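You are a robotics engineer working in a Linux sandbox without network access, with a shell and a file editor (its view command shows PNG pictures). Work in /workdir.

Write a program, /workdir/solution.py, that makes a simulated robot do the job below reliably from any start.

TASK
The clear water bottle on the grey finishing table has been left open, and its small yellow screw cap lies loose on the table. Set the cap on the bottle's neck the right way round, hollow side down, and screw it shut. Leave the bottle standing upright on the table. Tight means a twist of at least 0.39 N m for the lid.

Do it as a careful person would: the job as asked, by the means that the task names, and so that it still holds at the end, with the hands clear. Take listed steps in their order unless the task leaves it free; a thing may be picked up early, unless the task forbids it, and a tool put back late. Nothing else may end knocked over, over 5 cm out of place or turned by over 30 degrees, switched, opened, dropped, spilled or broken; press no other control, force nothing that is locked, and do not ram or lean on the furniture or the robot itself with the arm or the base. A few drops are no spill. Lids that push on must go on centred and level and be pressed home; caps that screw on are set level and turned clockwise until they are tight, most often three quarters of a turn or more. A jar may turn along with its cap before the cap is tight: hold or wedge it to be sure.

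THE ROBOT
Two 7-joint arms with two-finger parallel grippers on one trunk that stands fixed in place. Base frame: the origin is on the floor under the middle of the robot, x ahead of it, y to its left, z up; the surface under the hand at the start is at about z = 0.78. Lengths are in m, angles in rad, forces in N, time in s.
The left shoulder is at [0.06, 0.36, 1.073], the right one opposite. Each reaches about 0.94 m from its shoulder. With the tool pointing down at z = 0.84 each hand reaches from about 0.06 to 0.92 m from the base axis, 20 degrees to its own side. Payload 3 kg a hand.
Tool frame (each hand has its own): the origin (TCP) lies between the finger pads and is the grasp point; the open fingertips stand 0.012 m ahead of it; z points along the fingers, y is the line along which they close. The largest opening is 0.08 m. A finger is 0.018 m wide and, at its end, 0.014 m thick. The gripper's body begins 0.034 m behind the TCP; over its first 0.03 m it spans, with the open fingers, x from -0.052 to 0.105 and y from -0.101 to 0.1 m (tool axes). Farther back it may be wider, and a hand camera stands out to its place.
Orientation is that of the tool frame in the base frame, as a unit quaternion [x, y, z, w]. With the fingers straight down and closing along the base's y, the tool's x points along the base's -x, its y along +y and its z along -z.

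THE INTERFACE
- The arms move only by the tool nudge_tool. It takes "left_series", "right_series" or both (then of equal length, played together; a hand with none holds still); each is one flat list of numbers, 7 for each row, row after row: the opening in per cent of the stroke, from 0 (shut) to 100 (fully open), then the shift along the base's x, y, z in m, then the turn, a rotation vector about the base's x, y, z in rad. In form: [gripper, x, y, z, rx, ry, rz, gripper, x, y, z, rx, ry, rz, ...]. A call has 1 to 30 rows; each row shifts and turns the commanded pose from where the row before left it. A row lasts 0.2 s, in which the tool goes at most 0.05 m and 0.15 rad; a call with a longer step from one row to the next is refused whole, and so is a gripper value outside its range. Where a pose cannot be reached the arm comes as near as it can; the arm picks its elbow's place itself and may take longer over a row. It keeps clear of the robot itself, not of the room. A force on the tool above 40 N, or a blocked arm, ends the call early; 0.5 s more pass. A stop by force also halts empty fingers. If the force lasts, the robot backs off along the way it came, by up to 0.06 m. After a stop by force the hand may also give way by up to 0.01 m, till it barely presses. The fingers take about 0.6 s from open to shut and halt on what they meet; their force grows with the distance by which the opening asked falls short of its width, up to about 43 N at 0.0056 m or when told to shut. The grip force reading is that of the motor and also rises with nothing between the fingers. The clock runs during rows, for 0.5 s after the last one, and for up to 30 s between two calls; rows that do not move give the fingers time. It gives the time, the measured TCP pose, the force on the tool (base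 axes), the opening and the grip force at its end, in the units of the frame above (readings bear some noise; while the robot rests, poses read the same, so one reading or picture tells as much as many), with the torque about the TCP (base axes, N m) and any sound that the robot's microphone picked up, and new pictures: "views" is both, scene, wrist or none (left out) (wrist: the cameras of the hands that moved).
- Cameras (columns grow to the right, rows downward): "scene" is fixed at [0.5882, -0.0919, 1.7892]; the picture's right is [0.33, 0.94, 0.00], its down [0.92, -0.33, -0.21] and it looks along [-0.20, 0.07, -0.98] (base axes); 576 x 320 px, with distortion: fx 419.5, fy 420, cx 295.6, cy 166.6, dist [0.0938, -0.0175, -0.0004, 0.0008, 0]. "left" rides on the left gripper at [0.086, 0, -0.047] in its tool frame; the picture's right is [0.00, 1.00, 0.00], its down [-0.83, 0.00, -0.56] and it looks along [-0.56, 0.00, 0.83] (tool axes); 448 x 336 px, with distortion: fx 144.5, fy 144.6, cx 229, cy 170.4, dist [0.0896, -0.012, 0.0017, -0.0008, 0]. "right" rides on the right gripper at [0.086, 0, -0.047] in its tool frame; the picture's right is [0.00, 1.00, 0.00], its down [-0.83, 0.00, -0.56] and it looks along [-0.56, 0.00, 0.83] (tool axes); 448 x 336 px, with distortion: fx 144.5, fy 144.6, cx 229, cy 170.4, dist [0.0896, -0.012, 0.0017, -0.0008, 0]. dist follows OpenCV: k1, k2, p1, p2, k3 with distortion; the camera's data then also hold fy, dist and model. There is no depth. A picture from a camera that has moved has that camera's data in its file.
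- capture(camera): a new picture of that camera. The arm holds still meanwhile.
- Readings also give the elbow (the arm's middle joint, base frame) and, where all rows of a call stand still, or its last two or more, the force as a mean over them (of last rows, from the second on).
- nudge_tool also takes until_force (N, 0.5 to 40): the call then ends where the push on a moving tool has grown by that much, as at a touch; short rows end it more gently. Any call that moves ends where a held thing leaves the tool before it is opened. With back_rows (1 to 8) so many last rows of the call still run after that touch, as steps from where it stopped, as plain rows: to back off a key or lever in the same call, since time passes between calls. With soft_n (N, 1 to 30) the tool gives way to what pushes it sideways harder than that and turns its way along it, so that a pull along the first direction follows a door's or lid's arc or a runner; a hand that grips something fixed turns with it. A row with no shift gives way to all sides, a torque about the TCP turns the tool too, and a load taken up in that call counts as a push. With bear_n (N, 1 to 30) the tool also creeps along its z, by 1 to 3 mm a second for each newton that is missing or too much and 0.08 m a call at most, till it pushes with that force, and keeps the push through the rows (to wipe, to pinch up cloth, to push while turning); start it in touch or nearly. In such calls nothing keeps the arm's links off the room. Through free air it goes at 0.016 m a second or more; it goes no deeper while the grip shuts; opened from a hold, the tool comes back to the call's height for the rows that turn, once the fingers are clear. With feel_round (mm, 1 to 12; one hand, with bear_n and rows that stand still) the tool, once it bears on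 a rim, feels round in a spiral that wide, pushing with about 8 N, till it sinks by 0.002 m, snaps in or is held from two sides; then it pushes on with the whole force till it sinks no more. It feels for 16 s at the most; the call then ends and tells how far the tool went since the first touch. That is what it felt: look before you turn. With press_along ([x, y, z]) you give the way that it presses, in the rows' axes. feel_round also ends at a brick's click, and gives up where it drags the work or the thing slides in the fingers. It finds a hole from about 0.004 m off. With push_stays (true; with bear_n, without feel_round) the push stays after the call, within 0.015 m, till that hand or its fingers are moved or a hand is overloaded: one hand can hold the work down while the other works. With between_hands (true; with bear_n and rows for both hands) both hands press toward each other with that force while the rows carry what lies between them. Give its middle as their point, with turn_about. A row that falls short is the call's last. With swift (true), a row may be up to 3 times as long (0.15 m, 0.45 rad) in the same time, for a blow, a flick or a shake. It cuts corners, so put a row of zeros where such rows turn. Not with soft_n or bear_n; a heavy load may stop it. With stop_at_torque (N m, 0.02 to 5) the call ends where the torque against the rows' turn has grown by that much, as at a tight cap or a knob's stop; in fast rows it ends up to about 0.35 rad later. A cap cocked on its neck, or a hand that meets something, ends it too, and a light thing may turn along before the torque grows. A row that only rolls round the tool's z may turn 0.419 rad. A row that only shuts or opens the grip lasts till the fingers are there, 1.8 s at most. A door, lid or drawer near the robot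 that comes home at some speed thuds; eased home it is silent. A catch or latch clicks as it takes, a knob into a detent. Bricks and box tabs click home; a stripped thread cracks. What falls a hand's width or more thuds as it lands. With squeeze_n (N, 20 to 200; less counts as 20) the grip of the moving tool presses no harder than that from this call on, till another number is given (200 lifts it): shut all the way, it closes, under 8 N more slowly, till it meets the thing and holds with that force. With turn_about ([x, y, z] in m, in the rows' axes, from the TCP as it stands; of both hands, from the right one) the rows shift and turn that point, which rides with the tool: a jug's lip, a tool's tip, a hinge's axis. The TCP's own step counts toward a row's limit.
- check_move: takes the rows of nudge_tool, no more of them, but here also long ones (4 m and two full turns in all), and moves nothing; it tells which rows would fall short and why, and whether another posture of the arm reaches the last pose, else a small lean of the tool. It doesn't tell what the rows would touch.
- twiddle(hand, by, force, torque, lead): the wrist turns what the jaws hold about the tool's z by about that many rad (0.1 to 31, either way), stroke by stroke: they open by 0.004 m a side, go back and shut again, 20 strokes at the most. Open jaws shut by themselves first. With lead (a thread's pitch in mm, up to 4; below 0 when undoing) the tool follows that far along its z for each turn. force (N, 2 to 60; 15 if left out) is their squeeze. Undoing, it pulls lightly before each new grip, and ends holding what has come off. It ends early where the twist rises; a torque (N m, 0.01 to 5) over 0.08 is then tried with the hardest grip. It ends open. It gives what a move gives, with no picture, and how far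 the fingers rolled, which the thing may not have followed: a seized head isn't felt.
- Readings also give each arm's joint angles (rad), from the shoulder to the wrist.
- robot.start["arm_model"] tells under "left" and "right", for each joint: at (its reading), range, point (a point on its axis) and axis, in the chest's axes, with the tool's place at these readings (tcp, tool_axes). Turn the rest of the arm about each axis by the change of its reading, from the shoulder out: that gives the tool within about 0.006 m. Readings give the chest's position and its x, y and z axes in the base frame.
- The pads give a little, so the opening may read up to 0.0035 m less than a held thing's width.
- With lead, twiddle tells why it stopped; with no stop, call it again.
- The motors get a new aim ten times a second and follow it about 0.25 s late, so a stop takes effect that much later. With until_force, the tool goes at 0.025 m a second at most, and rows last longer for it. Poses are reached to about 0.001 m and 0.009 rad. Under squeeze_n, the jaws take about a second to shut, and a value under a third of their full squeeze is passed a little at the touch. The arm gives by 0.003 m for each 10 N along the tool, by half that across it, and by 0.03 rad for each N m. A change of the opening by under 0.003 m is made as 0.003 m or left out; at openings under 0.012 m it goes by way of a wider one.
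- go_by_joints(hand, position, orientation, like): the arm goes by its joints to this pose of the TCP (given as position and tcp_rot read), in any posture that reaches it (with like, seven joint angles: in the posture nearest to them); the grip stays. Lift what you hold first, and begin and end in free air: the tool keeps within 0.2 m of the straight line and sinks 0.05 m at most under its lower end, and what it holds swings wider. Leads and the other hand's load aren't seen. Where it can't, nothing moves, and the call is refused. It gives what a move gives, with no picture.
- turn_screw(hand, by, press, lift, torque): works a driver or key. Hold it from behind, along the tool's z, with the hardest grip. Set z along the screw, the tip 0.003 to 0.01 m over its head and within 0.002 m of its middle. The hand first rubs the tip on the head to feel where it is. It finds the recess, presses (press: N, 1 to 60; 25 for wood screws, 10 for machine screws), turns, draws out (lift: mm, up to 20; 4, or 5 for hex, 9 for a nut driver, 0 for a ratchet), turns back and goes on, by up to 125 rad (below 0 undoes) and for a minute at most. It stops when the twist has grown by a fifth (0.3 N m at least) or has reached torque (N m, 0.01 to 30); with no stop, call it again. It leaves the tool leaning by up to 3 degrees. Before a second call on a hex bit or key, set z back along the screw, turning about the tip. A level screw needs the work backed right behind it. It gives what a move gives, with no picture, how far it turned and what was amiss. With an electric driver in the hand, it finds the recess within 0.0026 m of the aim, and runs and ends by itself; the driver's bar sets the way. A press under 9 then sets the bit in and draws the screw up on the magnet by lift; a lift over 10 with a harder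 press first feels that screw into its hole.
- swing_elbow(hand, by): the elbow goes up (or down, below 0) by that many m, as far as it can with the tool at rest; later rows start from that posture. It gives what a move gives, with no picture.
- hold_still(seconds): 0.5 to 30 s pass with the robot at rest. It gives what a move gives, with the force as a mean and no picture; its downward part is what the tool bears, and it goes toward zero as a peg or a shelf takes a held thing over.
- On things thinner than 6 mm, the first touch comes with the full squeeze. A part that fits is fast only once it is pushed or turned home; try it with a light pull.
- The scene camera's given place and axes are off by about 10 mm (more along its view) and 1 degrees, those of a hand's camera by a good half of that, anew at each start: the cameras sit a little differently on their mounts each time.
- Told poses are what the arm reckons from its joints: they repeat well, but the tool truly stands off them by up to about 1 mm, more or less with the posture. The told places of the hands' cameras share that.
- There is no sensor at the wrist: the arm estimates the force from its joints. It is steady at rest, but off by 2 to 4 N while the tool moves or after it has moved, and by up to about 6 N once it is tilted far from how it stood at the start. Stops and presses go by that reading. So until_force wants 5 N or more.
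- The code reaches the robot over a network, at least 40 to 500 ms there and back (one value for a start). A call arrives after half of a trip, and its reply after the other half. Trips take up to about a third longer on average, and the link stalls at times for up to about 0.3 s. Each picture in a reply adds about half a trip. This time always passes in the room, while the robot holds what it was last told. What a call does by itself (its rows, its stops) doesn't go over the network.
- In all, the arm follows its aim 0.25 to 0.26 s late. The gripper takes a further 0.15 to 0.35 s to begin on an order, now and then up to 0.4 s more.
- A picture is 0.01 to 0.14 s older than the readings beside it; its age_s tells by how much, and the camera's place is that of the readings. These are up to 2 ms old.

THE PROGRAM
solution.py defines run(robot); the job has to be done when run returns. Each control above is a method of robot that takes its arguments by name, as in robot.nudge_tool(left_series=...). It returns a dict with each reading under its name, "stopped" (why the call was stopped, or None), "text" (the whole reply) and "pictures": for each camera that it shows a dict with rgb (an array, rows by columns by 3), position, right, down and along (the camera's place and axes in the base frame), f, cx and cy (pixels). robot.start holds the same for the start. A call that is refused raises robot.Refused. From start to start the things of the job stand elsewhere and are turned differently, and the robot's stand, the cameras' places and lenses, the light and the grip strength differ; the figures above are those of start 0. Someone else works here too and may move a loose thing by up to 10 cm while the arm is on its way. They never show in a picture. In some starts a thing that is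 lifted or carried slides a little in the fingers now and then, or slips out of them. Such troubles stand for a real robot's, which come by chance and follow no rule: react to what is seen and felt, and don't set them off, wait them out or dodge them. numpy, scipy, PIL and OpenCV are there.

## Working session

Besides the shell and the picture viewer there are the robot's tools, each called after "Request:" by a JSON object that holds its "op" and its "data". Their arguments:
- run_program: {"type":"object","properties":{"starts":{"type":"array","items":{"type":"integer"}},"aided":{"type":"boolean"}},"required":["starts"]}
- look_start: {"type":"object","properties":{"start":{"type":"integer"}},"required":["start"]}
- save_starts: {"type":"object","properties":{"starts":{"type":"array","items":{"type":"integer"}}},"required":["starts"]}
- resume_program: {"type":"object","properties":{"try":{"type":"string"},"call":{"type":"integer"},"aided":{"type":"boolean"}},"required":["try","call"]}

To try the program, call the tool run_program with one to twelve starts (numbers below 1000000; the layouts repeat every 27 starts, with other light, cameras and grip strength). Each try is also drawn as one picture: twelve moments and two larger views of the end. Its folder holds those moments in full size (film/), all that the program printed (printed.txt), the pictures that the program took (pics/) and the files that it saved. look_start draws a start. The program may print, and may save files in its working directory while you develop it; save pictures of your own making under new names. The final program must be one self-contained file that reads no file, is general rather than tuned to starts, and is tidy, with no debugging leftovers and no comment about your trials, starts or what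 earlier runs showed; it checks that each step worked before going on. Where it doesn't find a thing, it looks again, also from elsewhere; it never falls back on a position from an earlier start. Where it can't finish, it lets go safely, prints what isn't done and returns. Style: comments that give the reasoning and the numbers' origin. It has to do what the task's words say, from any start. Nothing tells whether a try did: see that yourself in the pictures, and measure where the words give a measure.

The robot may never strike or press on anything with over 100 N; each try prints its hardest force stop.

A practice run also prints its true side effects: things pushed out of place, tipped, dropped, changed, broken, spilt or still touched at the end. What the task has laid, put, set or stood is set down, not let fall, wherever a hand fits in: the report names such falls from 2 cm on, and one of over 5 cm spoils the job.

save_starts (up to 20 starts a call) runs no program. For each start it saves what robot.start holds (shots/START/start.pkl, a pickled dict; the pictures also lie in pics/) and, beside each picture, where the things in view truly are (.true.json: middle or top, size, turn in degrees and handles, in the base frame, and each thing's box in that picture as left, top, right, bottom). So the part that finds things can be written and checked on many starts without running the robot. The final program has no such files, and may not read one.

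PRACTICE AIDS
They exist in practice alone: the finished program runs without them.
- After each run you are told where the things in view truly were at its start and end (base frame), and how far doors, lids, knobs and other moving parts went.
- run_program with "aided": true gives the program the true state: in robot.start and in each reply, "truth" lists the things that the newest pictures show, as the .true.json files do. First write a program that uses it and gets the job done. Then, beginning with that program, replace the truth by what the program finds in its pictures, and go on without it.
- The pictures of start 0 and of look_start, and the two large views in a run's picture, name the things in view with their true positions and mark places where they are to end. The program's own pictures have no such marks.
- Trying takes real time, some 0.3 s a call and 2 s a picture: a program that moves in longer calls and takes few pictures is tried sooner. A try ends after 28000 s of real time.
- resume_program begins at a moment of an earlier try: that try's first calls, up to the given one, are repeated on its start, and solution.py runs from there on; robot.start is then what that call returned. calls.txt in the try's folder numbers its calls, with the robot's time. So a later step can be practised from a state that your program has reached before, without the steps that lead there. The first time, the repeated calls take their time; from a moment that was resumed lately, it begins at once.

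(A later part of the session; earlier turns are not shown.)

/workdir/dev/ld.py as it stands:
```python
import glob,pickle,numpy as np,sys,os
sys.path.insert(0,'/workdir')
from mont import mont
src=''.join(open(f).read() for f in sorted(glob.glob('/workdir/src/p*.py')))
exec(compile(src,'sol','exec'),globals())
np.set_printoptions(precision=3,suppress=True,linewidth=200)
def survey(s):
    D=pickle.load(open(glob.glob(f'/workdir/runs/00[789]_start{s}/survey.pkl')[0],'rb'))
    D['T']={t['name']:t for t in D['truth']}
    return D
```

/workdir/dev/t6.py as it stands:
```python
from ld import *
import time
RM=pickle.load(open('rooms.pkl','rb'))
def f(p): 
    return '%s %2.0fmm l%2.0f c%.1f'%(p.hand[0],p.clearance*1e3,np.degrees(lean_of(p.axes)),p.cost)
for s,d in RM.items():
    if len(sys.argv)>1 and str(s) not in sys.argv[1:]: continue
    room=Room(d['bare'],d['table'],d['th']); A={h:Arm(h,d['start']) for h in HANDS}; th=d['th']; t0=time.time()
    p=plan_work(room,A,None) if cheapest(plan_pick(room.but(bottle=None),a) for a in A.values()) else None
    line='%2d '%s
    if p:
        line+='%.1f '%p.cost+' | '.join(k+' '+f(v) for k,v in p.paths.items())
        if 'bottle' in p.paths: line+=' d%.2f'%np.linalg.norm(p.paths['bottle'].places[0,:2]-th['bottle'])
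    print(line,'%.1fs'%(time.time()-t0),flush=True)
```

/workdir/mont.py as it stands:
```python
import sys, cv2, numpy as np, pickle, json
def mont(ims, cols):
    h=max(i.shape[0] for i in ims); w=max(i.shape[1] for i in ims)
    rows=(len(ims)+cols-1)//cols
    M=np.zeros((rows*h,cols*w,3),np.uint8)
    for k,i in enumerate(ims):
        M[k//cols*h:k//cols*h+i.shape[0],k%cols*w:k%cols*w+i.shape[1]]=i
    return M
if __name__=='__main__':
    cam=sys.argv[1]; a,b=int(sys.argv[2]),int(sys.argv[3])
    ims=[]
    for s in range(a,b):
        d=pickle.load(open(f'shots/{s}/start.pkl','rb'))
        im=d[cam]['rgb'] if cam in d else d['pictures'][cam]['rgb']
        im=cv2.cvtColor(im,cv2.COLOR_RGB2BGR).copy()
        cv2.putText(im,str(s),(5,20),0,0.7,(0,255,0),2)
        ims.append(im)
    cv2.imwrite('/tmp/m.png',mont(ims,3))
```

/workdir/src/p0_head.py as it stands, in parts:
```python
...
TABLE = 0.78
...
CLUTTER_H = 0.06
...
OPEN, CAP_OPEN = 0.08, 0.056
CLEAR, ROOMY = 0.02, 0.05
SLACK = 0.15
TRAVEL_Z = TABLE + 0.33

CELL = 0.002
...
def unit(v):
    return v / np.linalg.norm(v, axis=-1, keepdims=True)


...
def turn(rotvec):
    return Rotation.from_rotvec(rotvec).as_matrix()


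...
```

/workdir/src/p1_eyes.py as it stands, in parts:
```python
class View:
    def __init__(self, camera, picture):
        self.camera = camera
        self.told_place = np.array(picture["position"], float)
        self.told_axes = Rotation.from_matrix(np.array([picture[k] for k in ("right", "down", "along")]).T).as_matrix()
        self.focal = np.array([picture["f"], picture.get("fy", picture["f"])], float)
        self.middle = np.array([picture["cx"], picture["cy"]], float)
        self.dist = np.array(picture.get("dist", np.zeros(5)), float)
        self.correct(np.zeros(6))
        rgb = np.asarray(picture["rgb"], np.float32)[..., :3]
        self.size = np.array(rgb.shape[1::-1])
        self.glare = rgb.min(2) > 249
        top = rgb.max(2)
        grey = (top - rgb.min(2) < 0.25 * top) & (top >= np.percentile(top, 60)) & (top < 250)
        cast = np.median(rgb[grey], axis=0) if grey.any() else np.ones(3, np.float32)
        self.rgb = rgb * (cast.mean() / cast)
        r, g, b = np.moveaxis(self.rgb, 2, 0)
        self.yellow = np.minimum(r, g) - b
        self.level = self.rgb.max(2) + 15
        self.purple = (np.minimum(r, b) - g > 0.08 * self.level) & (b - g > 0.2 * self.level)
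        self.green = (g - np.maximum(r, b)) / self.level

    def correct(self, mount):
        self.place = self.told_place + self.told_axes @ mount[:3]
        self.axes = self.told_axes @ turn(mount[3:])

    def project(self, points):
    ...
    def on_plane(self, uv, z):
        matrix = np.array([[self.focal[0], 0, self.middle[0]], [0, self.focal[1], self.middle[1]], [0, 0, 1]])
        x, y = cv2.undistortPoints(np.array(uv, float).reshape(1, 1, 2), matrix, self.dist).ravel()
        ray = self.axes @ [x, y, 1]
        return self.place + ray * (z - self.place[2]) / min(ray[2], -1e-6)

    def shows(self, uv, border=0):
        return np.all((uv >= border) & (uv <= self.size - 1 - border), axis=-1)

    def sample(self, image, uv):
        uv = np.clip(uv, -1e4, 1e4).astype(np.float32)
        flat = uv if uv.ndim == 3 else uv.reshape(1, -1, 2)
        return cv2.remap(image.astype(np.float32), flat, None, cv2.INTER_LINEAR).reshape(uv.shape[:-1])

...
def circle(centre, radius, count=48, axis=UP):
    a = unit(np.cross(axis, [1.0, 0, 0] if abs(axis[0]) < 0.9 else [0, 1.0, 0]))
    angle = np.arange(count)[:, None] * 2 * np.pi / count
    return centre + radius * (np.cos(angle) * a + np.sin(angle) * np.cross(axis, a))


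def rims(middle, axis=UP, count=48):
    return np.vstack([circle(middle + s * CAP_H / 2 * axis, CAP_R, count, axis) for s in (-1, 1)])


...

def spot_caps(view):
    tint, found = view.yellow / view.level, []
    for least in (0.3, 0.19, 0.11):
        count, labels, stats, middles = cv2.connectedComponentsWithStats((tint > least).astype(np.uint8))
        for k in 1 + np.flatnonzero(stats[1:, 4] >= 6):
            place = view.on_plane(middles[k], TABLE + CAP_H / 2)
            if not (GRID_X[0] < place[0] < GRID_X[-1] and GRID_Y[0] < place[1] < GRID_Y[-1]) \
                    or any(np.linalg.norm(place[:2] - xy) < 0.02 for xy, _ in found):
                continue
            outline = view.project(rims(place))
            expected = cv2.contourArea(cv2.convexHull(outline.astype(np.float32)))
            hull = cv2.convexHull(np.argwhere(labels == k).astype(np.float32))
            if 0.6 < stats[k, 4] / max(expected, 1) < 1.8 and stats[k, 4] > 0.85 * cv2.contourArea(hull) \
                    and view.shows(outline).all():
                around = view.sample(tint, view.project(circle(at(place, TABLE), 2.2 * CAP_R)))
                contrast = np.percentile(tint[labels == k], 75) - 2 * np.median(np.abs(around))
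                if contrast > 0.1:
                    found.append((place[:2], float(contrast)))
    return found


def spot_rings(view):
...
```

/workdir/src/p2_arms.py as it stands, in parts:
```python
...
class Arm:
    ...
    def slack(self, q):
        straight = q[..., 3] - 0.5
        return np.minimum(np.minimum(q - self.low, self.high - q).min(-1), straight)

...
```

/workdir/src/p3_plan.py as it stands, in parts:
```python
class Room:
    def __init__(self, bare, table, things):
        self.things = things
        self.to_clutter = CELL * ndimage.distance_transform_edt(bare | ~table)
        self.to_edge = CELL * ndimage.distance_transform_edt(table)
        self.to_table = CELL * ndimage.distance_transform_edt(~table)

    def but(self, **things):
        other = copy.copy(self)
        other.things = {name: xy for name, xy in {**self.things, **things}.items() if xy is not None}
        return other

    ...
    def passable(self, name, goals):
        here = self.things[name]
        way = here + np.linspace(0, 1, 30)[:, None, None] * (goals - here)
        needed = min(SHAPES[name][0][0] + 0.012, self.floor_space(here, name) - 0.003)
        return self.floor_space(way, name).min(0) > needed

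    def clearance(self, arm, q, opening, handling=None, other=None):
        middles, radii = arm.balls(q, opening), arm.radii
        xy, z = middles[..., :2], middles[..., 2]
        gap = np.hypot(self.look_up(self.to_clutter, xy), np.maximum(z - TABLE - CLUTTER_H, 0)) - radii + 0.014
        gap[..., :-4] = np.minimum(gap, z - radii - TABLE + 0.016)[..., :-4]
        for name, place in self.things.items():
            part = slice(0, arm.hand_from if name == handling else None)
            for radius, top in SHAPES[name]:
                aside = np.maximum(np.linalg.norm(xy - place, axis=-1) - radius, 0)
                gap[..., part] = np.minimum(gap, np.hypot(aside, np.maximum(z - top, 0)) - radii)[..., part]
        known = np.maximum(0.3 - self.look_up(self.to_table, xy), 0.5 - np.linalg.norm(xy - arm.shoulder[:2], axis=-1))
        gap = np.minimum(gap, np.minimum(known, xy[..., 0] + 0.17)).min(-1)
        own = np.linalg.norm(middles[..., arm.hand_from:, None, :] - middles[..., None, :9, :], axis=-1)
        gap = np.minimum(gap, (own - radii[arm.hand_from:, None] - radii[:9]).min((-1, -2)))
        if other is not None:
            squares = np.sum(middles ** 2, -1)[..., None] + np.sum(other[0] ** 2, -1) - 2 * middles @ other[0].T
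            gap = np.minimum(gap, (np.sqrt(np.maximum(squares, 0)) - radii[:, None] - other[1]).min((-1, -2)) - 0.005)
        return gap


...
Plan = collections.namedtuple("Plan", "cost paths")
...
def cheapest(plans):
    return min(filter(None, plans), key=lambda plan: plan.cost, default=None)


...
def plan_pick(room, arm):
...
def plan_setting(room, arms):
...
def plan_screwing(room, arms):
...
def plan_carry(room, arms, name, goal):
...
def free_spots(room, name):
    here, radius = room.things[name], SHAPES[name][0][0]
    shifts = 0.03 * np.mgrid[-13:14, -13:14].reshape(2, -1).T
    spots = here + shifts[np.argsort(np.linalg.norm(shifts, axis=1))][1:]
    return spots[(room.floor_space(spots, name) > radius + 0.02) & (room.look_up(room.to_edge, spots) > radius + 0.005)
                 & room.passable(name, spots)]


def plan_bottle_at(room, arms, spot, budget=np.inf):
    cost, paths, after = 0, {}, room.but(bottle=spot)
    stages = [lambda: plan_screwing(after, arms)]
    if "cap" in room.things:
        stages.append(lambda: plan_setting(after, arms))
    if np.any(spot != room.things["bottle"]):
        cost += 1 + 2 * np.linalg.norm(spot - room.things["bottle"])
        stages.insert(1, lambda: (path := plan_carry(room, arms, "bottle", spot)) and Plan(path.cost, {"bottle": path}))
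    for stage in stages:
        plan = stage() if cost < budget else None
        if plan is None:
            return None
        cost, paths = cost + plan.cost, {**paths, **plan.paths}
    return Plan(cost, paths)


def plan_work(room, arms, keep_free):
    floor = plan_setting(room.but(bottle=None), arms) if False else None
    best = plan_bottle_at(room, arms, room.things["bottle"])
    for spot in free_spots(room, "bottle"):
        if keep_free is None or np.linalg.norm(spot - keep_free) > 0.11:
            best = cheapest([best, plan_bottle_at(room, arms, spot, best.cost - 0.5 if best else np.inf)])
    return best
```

```bash
cd /workdir && python - <<'E'
s=open('src/p3_plan.py').read()
i=s.index('def plan_bottle_at')
s=s[:i]+'''def plan_bottle_at(room, arms, spot, budget=np.inf):
    after, cost, paths = room.but(bottle=spot), 0, {}
    screwing = plan_screwing(after, arms)
    if screwing is None or screwing.cost > budget:
        return None
    if np.any(spot != room.things["bottle"]):
        paths["bottle"] = plan_carry(room, arms, "bottle", spot)
        if paths["bottle"] is None or screwing.cost + paths["bottle"].cost > budget:
            return None
        cost = MOVE_COST["bottle"] + 2 * np.linalg.norm(spot - room.things["bottle"]) + paths["bottle"].cost
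    setting = plan_setting(after, arms) if "cap" in room.things else Plan(0, {})
    return setting and Plan(cost + setting.cost + screwing.cost, {**paths, **setting.paths, **screwing.paths})


def plan_work(room, arms, flask_home):
    best = plan_bottle_at(room, arms, room.things["bottle"])
    if "cap" not in room.things:
        return best
    pick = cheapest(plan_pick(room.but(bottle=None), arm) for arm in arms.values())
    for spot in free_spots(room, "bottle") if pick else ():
        least = pick.cost + MOVE_COST["bottle"] + 2 * np.linalg.norm(spot - room.things["bottle"])
        budget = best.cost - least - 0.3 if best else np.inf
        if budget < 0.4:
            break
        if flask_home is None or np.linalg.norm(spot - flask_home) > 0.11:
            best = cheapest([best, plan_bottle_at(room, arms, spot, budget)])
    return best


def plan_job(room, arms, flask_home):
    best = plan_work(room, arms, flask_home)
    if "flask" not in room.things or (best and best.cost < MOVE_COST["flask"] + 1):
        return best
    ideal = plan_work(room.but(flask=None), arms, flask_home)
    if ideal is None or (best and best.cost < MOVE_COST["flask"] + ideal.cost + 0.5):
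        return best
    station = ideal.paths["screw"].places[0, :2] if "bottle" in ideal.paths else room.things["bottle"]
    plans = []
    for spot in free_spots(room, "flask"):
        aside, end = room.but(flask=spot), room.but(flask=spot, bottle=station, cap=None)
        alone = aside.but(bottle=None, cap=None)
        if len(plans) < 8 and aside.passable("bottle", station[None]) and end.passable("flask", flask_home[None]) \\
                and all(alone.clearance(arms[path.hand], path.postures, OPEN).min() > 0.5 * min(path.clearance, ROOMY)
                        for path in ideal.paths.values()):
            carry = plan_carry(room, arms, "flask", spot)
            back = carry and plan_carry(end, arms, "flask", flask_home)
            work = back and plan_bottle_at(aside, arms, station)
            if work:
                cost = MOVE_COST["flask"] + 2 * np.linalg.norm(spot - flask_home) + (carry.cost + back.cost) / 2
                plans.append(Plan(cost + work.cost, {"flask": carry, **work.paths}))
    return cheapest([best, *plans])


def plan_travel(room, arm, start, goal, opening, other):
    def least_gap(a, b):
        along = np.linspace(0, 1, int(np.abs(b - a).max() / 0.07) + 2)[:, None, None]
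        return room.clearance(arm, a + along * (b - a), opening, other=other).min(0)

    needed = min(ROOMY, room.clearance(arm, np.array([start, goal]), opening, other=other).min()) - 0.004
    if least_gap(start[None], goal[None]) > needed:
        return [goal]
    chance = np.random.default_rng(0)
    for middle, spread in ((start + goal) / 2, 0.25), ((start + goal) / 2, 0.5), (arm.home, 0.4), (arm.home, 0.8):
        vias = middle + spread * chance.normal(size=(400, 7))
        vias = vias[(arm.slack(vias) > 2 * SLACK) & (room.clearance(arm, vias, opening, other=other) > ROOMY)][:100]
        if len(vias):
            vias = vias[np.minimum(least_gap(start, vias), least_gap(vias, goal)) > needed]
        if len(vias):
            return [min(vias, key=lambda q: np.linalg.norm(q - start) + np.linalg.norm(q - goal)), goal]
    return None
'''
s=s.replace('''    def __init__(self, bare, table, things):
        self.things = things
''','''    def __init__(self, bare, table, things, clutter_top=TABLE + CLUTTER_H):
        self.things, self.clutter_top = things, clutter_top
''').replace("np.maximum(z - TABLE - CLUTTER_H, 0)","np.maximum(z - self.clutter_top, 0)")
s=s.replace('''        own = np''','''        trunk = np.linalg.norm(middles - np.clip(middles, [-1, -0.25, 0], [0, 0.25, 1.1]), axis=-1) - 0.13 - radii
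        gap = np.minimum(gap, trunk[..., 8:].min(-1))
        own = np''')
open('src/p3_plan.py','w').write(s)
s=open('src/p0_head.py').read()
s=s.replace("SLACK = 0.15\n",'''SLACK = 0.15
MOVE_COST = {"bottle": 0.8, "flask": 1.8}
''')
open('src/p0_head.py','w').write(s)
E
cd dev && python - <<'E'
s=open('t6.py').read()
s=s.replace("p=plan_work(room,A,None) if cheapest(plan_pick(room.but(bottle=None),a) for a in A.values()) else None","p=plan_job(room,A,th['flask'])")
s=s.replace("        if 'bottle' in p.paths: line+=' d%.2f'%np.linalg.norm(p.paths['bottle'].places[0,:2]-th['bottle'])","        for n in ('bottle','flask'):\n            if n in p.paths: line+=' d%s%.2f'%(n[0],np.linalg.norm(p.paths[n].places[0,:2]-th[n]))")
open('t6.py','w').write(s)
E
(OMP_NUM_THREADS=1 python t6.py $(seq 0 12) > /tmp/a.txt & OMP_NUM_THREADS=1 python t6.py $(seq 13 26) > /tmp/b.txt; wait; cat /tmp/a.txt /tmp/b.txt)
```

```text
 0 0.2 pick l 50mm l 0 c0.0 | seat l 120mm l 0 c0.0 | hold r 48mm l-90 c0.1 | screw l 120mm l 0 c0.0 0.6s
 1 2.8 bottle r 29mm l 0 c1.1 | pick l 40mm l-15 c0.4 | seat l 69mm l-15 c0.0 | hold l 48mm l-90 c0.1 | screw r 50mm l 0 c0.1 db0.15 41.4s
 2 0.9 pick l 40mm l-15 c0.5 | seat l 89mm l-15 c0.1 | hold l 42mm l-90 c0.3 | screw r 113mm l 0 c0.1 0.2s
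 3 1.1 pick l 34mm l-15 c0.8 | seat l 113mm l-15 c0.0 | hold l 45mm l-90 c0.2 | screw r 113mm l 0 c0.0 0.6s
 4 0.4 pick l 50mm l 0 c0.1 | seat l 120mm l 0 c0.1 | hold r 48mm l-90 c0.1 | screw l 120mm l 0 c0.1 0.3s
 5 0.8 pick l 36mm l-15 c0.7 | seat l 73mm l-15 c0.0 | hold r 47mm l-90 c0.1 | screw l 82mm l 0 c0.0 1.0s
 6 3.0 bottle l 92mm l40 c1.1 | pick l 52mm l 0 c0.1 | seat l 120mm l 0 c0.1 | hold r 35mm l-90 c0.7 | screw l 120mm l 0 c0.1 db0.11 48.2s
 7 6.5 flask l 90mm l60 c2.5 | pick r 43mm l35 c1.5 | seat r 112mm l35 c0.0 | hold l 46mm l-90 c0.2 | screw r 120mm l 0 c0.0 df0.28 2.9s
 8 3.4 flask l 60mm l20 c0.3 | pick l 37mm l-15 c0.6 | seat l 117mm l-15 c0.0 | hold r 47mm l-90 c0.1 | screw l 120mm l 0 c0.0 df0.24 10.8s
 9 3.9 pick l 23mm l45 c3.2 | seat l 98mm l45 c0.1 | hold l 37mm l-90 c0.5 | screw r 120mm l 0 c0.1 5.1s
10 1.5 pick l 38mm l35 c1.1 | seat l 112mm l35 c0.0 | hold l 44mm l-90 c0.3 | screw r 120mm l 0 c0.0 0.4s
11 1.6 bottle r 146mm l20 c0.3 | pick r 54mm l 0 c0.1 | seat r 120mm l 0 c0.1 | hold l 46mm l-90 c0.2 | screw r 120mm l 0 c0.1 db0.07 1.0s
12 2.6 bottle r 51mm l20 c0.3 | pick l 47mm l35 c0.8 | seat l 112mm l35 c0.1 | hold l 45mm l-90 c0.2 | screw r 57mm l 0 c0.1 db0.12 1.9s
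13 2.1 pick l 52mm l25 c0.5 | seat l 115mm l25 c0.0 | hold r 26mm l-90 c1.5 | screw l 120mm l 0 c0.1 1.1s
14 1.8 bottle r 89mm l 0 c0.1 | pick l 39mm l-15 c0.5 | seat l 117mm l-15 c0.1 | hold l 43mm l-90 c0.2 | screw r 103mm l 0 c0.1 db0.03 0.8s
15 2.4 pick r 48mm l 0 c0.1 | seat r 101mm l 0 c0.1 | hold l 22mm l90 c2.1 | screw r 79mm l 0 c0.1 1.1s
16 4.1 flask l 105mm l40 c1.1 | pick l 48mm l25 c0.5 | seat l 112mm l25 c0.0 | hold r 48mm l-90 c0.1 | screw l 120mm l 0 c0.0 df0.28 9.7s
17 4.5 bottle r 49mm l20 c0.4 | pick r 35mm l45 c2.0 | seat r 51mm l45 c0.1 | hold l 38mm l-90 c1.0 | screw r 62mm l 0 c0.0 db0.11 5.2s
18 1.6 bottle l 175mm l20 c0.3 | pick l 52mm l 0 c0.1 | seat l 120mm l 0 c0.1 | hold r 49mm l-90 c0.1 | screw l 120mm l 0 c0.1 db0.07 1.7s
19 0.3 pick l 50mm l 0 c0.0 | seat l 120mm l 0 c0.1 | hold l 47mm l-90 c0.1 | screw r 120mm l 0 c0.0 0.7s
20 1.6 bottle l 59mm l 0 c0.1 | pick l 40mm l-15 c0.4 | seat l 52mm l-15 c0.0 | hold l 46mm l-90 c0.2 | screw r 57mm l 0 c0.0 db0.04 5.0s
21 0.8 pick r 41mm l 0 c0.3 | seat r 116mm l 0 c0.1 | hold l 45mm l-90 c0.2 | screw r 120mm l 0 c0.1 0.5s
22 2.5 bottle r 96mm l 0 c0.0 | pick l 41mm l35 c1.2 | seat l 65mm l35 c0.0 | hold r 48mm l-90 c0.1 | screw l 78mm l 0 c0.1 db0.12 2.7s
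23 1.7 bottle r 181mm l 0 c0.1 | pick r 46mm l 0 c0.1 | seat r 120mm l 0 c0.1 | hold l 44mm l-90 c0.2 | screw r 120mm l 0 c0.1 db0.12 2.3s
24 3.2 flask l 52mm l 0 c0.1 | pick l 40mm l-15 c0.4 | seat l 48mm l-15 c0.0 | hold l 45mm l-90 c0.2 | screw r 49mm l 0 c0.0 df0.34 5.7s
25 1.5 pick l 48mm l25 c0.6 | seat l 87mm l25 c0.1 | hold l 41mm l-90 c0.8 | screw r 120mm l 0 c0.0 0.3s
26 0.4 pick r 46mm l 0 c0.2 | seat r 120mm l 0 c0.1 | hold l 48mm l-90 c0.1 | screw r 120mm l 0 c0.0 0.3s
```

```bash
cd /workdir && cat > src/p1b_fits.py <<'E'

Fit = collections.namedtuple("Fit", "values support")


def fit_outline(view, image, shape, guess, doubt, towards=None, ridge=False, reach=6):
    angles = np.linspace(-np.pi, np.pi, 48, endpoint=False)
    if towards is not None:
        ends = view.project(shape(guess).mean(0) + np.array([0 * towards, 0.002 * towards]))
        angles = np.arctan2(*(ends[1] - ends[0])[::-1]) + np.linspace(-1.8, 1.8, 36)
    normals = np.stack([np.cos(angles), np.sin(angles)], -1)

    def outline(values):
        uv = view.project(shape(values))
        return uv[(uv @ normals.T).argmax(0)]

    values, doubt = np.array(guess, float), np.array(doubt, float)
    for span in (reach, reach, max(reach / 2, 4), 4, 3, 3, 3):
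        points, across = outline(values), np.arange(-span, span + 0.1, 0.5)
        profiles = view.sample(image, points[:, None] + normals[:, None] * across[:, None])
        if ridge:
            signal = profiles - np.maximum(profiles[:, :1], profiles[:, -1:])
            strength = signal.max(1)
        else:
            signal = -np.gradient(profiles, axis=1)
            strength = profiles[:, :3].mean(1) - profiles[:, -3:].mean(1)
        signal = np.clip(signal, 0, None) ** 2 + 1e-9
        offsets = signal @ across / signal.sum(1)
        slopes = np.stack([np.sum((outline(values + 0.05 * step) - points) * normals, 1) / 0.05
                           for step in np.diag(doubt)], 1)
        trust = np.clip(strength / max(np.median(strength), 5), 0, 1) * view.shows(points, span)
        change = np.zeros(len(values))
        for scale in span, span / 3, span / 6:
            weights = (trust / (1 + ((offsets - slopes @ change) / scale) ** 2) / 0.5) ** 2
            change = np.linalg.solve(slopes.T * weights @ slopes + np.eye(len(values)),
                                     slopes.T * weights @ offsets - (values - guess) / doubt)
        values = values + change * doubt
    return Fit(values, np.mean((strength > 8) & (np.abs(offsets) < 0.9) & view.shows(points, 2)))


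def nearest(findings, xy, reach):
    close = [(score, place) for place, score in findings if np.linalg.norm(place - xy) < reach]
    return max(close, key=lambda f: f[0])[1] if close else None


def measure_ring(view, near, reach=0.03):
    rough = nearest(spot_rings(view), near, reach)
    if rough is None:
        return None
    fit = fit_outline(view, view.yellow, lambda v: circle(at(v, RING_Z), v[2], 120), [*rough, RING_R],
                      [0.01, 0.01, 0.001], unit(at(view.place[:2] - rough, 0)), ridge=True, reach=4)
    view.fit = fit
    return fit.values[:2] if fit.support > 0.6 and abs(fit.values[2] - RING_R) < 0.002 else None


def measure_cap(view, near, z=TABLE + CAP_H / 2, reach=0.03):
    rough = nearest(spot_caps(view, z), near, reach)
    if rough is None:
        return None
    towards = unit(at(rough - view.place[:2], 0)) if z > RING_Z else None
    fit = fit_outline(view, view.yellow, lambda v: rims(at(v, z), grown=v[2]), [*rough, 0], [0.01, 0.01, 0.0005],
                      towards)
    view.fit = fit
    return fit.values[:2] if fit.support > 0.6 and abs(fit.values[2]) < 0.0015 else None


def measure_flask(view, near, reach=0.03):
    def shape(v):
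        return np.vstack([circle(at(v, TABLE + height), radius + v[2], 72) for height, radius in FLASK_OUTLINE])

    fit = fit_outline(view, view.violet, shape, [*near, 0], [0.02, 0.02, 0.001], reach=16)
    view.fit = fit
    return fit.values[:2] if fit.support > 0.3 and np.linalg.norm(fit.values[:2] - near) < reach else None


def measure_held_cap(view, tcp, axes, middle, axis):
    def shape(v):
        return rims(tcp + axes @ [v[0], 0, v[1]], axes @ turn([0, v[2], 0]) @ axis)

    fit = fit_outline(view, view.yellow, shape, [middle[0], middle[2], 0], [0.005, 0.005, 0.2], reach=12)
    view.fit = fit
    return fit.values if fit.support > 0.6 else None


def fit_mount(sightings):
    pixels = [view.project(at(xy, RING_Z)) for view, xy in sightings]

    def misses(values):
        for view, _ in sightings:
            view.correct(values[:6])
        seen = [view.project(at(values[6:], RING_Z)) - uv for (view, _), uv in zip(sightings, pixels)]
        return np.r_[np.ravel(seen) / 0.2, values[:3] / 0.005, values[3:6] / 0.008]

    fit = least_squares(misses, np.r_[np.zeros(6), np.mean([xy for _, xy in sightings], 0)], x_scale=0.01)
    return fit.x[:6], fit.x[6:], 0.2 * np.abs(misses(fit.x)[:-6]).max()

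E
python - <<'E'
s=open('/workdir/src/p1_eyes.py').read()
s=s.replace('''def rims(middle, axis=UP, count=48):
    return np.vstack([circle(middle + s * CAP_H / 2 * axis, CAP_R, count, axis) for s in (-1, 1)])''','''def rims(middle, axis=UP, grown=0):
    return np.vstack([circle(middle + s * (CAP_H / 2 + grown) * axis, CAP_R + grown, 120, axis) for s in (-1, 1)])''')
s=s.replace("def spot_caps(view):","def spot_caps(view, z=TABLE + CAP_H / 2):").replace("view.on_plane(middles[k], TABLE + CAP_H / 2)","view.on_plane(middles[k], z)").replace("circle(at(place, TABLE), 2.2 * CAP_R)","circle(place, 2.2 * CAP_R)")
s=s.replace("        self.green = (g - np.maximum(r, b)) / self.level\n","        self.violet = 100 * (b - g) / self.level\n")
open('/workdir/src/p1_eyes.py','w').write(s)
E
mv src/p1_eyes.py src/p1a_eyes.py
cd dev && cat > t10.py <<'E'
from ld import *
# flask profile from survey views: for each height the largest radius whose circle is purple in all views
H=np.arange(0.0,0.262,0.004); R=np.arange(0.01,0.05,0.0005)
acc=np.zeros((len(H),len(R))); 
out=[]
for s in range(54,81):
    D=survey(s); f=np.array(D['T']['drink flask']['centre'][:2])
    for p in D['views'][3:]:
        v=View(p['cam'],p)
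        d=np.linalg.norm(v.place[:2]-f)
        if not 0.25<d<0.5: continue
        side=np.cross(UP,unit(at(f-v.place[:2],0)))
        if not v.shows(v.project(np.array([at(f,TABLE),at(f,TABLE+.26)])),25).all(): continue
        t=np.arange(-.06,.06,.0005)
        pts=at(f,TABLE)+H[:,None,None]*UP+t[None,:,None]*side
        m=v.sample(v.purple,v.project(pts))
        out.append(m.sum(1)*.0005/2)
out=np.array(out); print(len(out)); print([(round(h,3),round(r,4)) for h,r in zip(H,np.median(out,0))])
D=survey(54+15); ims=[]
for s in (58,65,69,77):
    D=survey(s); p=D['views'][3]; v=View(p['cam'],p); f=np.array(D['T']['drink flask']['centre'][:2])
    p=D['views'][4]; v=View(p['cam'],p); u=v.project(at(f,.92)).astype(int)
    a=cv2.copyMakeBorder(p['rgb'][...,::-1],80,80,80,80,0); ims.append(cv2.resize(a[u[1]:u[1]+160,u[0]:u[0]+160],None,fx=2.5,fy=2.5,interpolation=cv2.INTER_CUBIC))
cv2.imwrite('/tmp/m.png',mont(ims,4))
E
python t10.py
```

```text
31
[(np.float64(0.0), np.float32(0.0343)), (np.float64(0.004), np.float32(0.0342)), (np.float64(0.008), np.float32(0.0344)), (np.float64(0.012), np.float32(0.0347)), (np.float64(0.016), np.float32(0.0349)), (np.float64(0.02), np.float32(0.0348)), (np.float64(0.024), np.float32(0.0348)), (np.float64(0.028), np.float32(0.0349)), (np.float64(0.032), np.float32(0.035)), (np.float64(0.036), np.float32(0.0347)), (np.float64(0.04), np.float32(0.0348)), (np.float64(0.044), np.float32(0.0345)), (np.float64(0.048), np.float32(0.0346)), (np.float64(0.052), np.float32(0.0342)), (np.float64(0.056), np.float32(0.0337)), (np.float64(0.06), np.float32(0.0332)), (np.float64(0.064), np.float32(0.0326)), (np.float64(0.068), np.float32(0.0321)), (np.float64(0.072), np.float32(0.0316)), (np.float64(0.076), np.float32(0.0312)), (np.float64(0.08), np.float32(0.0309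)), (np.float64(0.084), np.float32(0.0312)), (np.float64(0.088), np.float32(0.0309)), (np.float64(0.092), np.float32(0.0305)), (np.float64(0.096), np.float32(0.031)), (np.float64(0.1), np.float32(0.0312)), (np.float64(0.104), np.float32(0.0316)), (np.float64(0.108), np.float32(0.0316)), (np.float64(0.112), np.float32(0.0332)), (np.float64(0.116), np.float32(0.0337)), (np.float64(0.12), np.float32(0.0343)), (np.float64(0.124), np.float32(0.0345)), (np.float64(0.128), np.float32(0.035)), (np.float64(0.132), np.float32(0.0356)), (np.float64(0.136), np.float32(0.0359)), (np.float64(0.14), np.float32(0.0361)), (np.float64(0.144), np.float32(0.0364)), (np.float64(0.148), np.float32(0.0364)), (np.float64(0.152), np.float32(0.0367)), (np.float64(0.156), np.float32(0.0363)), (np.float64(0.16), np.float32(0.0362)), (np.float64(0.164), np.float32(0.0362)), (np.float64(0.168), np.float32(0.0361)), (np.float64(0.172), np.float32(0.0355)), (np.float64(0.176), np.float32(0.0346)), (np.float64(0.18), np.float32(0.0333)), (np.float64(0.184), np.float32(0.0316)), (np.float64(0.188), np.float32(0.03)), (np.float64(0.192), np.float32(0.0283)), (np.float64(0.196), np.float32(0.0263)), (np.float64(0.2), np.float32(0.0238)), (np.float64(0.204), np.float32(0.0231)), (np.float64(0.208), np.float32(0.0217)), (np.float64(0.212), np.float32(0.0215)), (np.float64(0.216), np.float32(0.0209)), (np.float64(0.22), np.float32(0.0217)), (np.float64(0.224), np.float32(0.0214)), (np.float64(0.228), np.float32(0.0218)), (np.float64(0.232), np.float32(0.0223)), (np.float64(0.236), np.float32(0.0216)), (np.float64(0.24), np.float32(0.0214)), (np.float64(0.244), np.float32(0.0208)), (np.float64(0.248), np.float32(0.0174)), (np.float64(0.252), np.float32(0.0128)), (np.float64(0.256), np.float32(0.0039)), (np.float64(0.26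), np.float32(0.0))]
```

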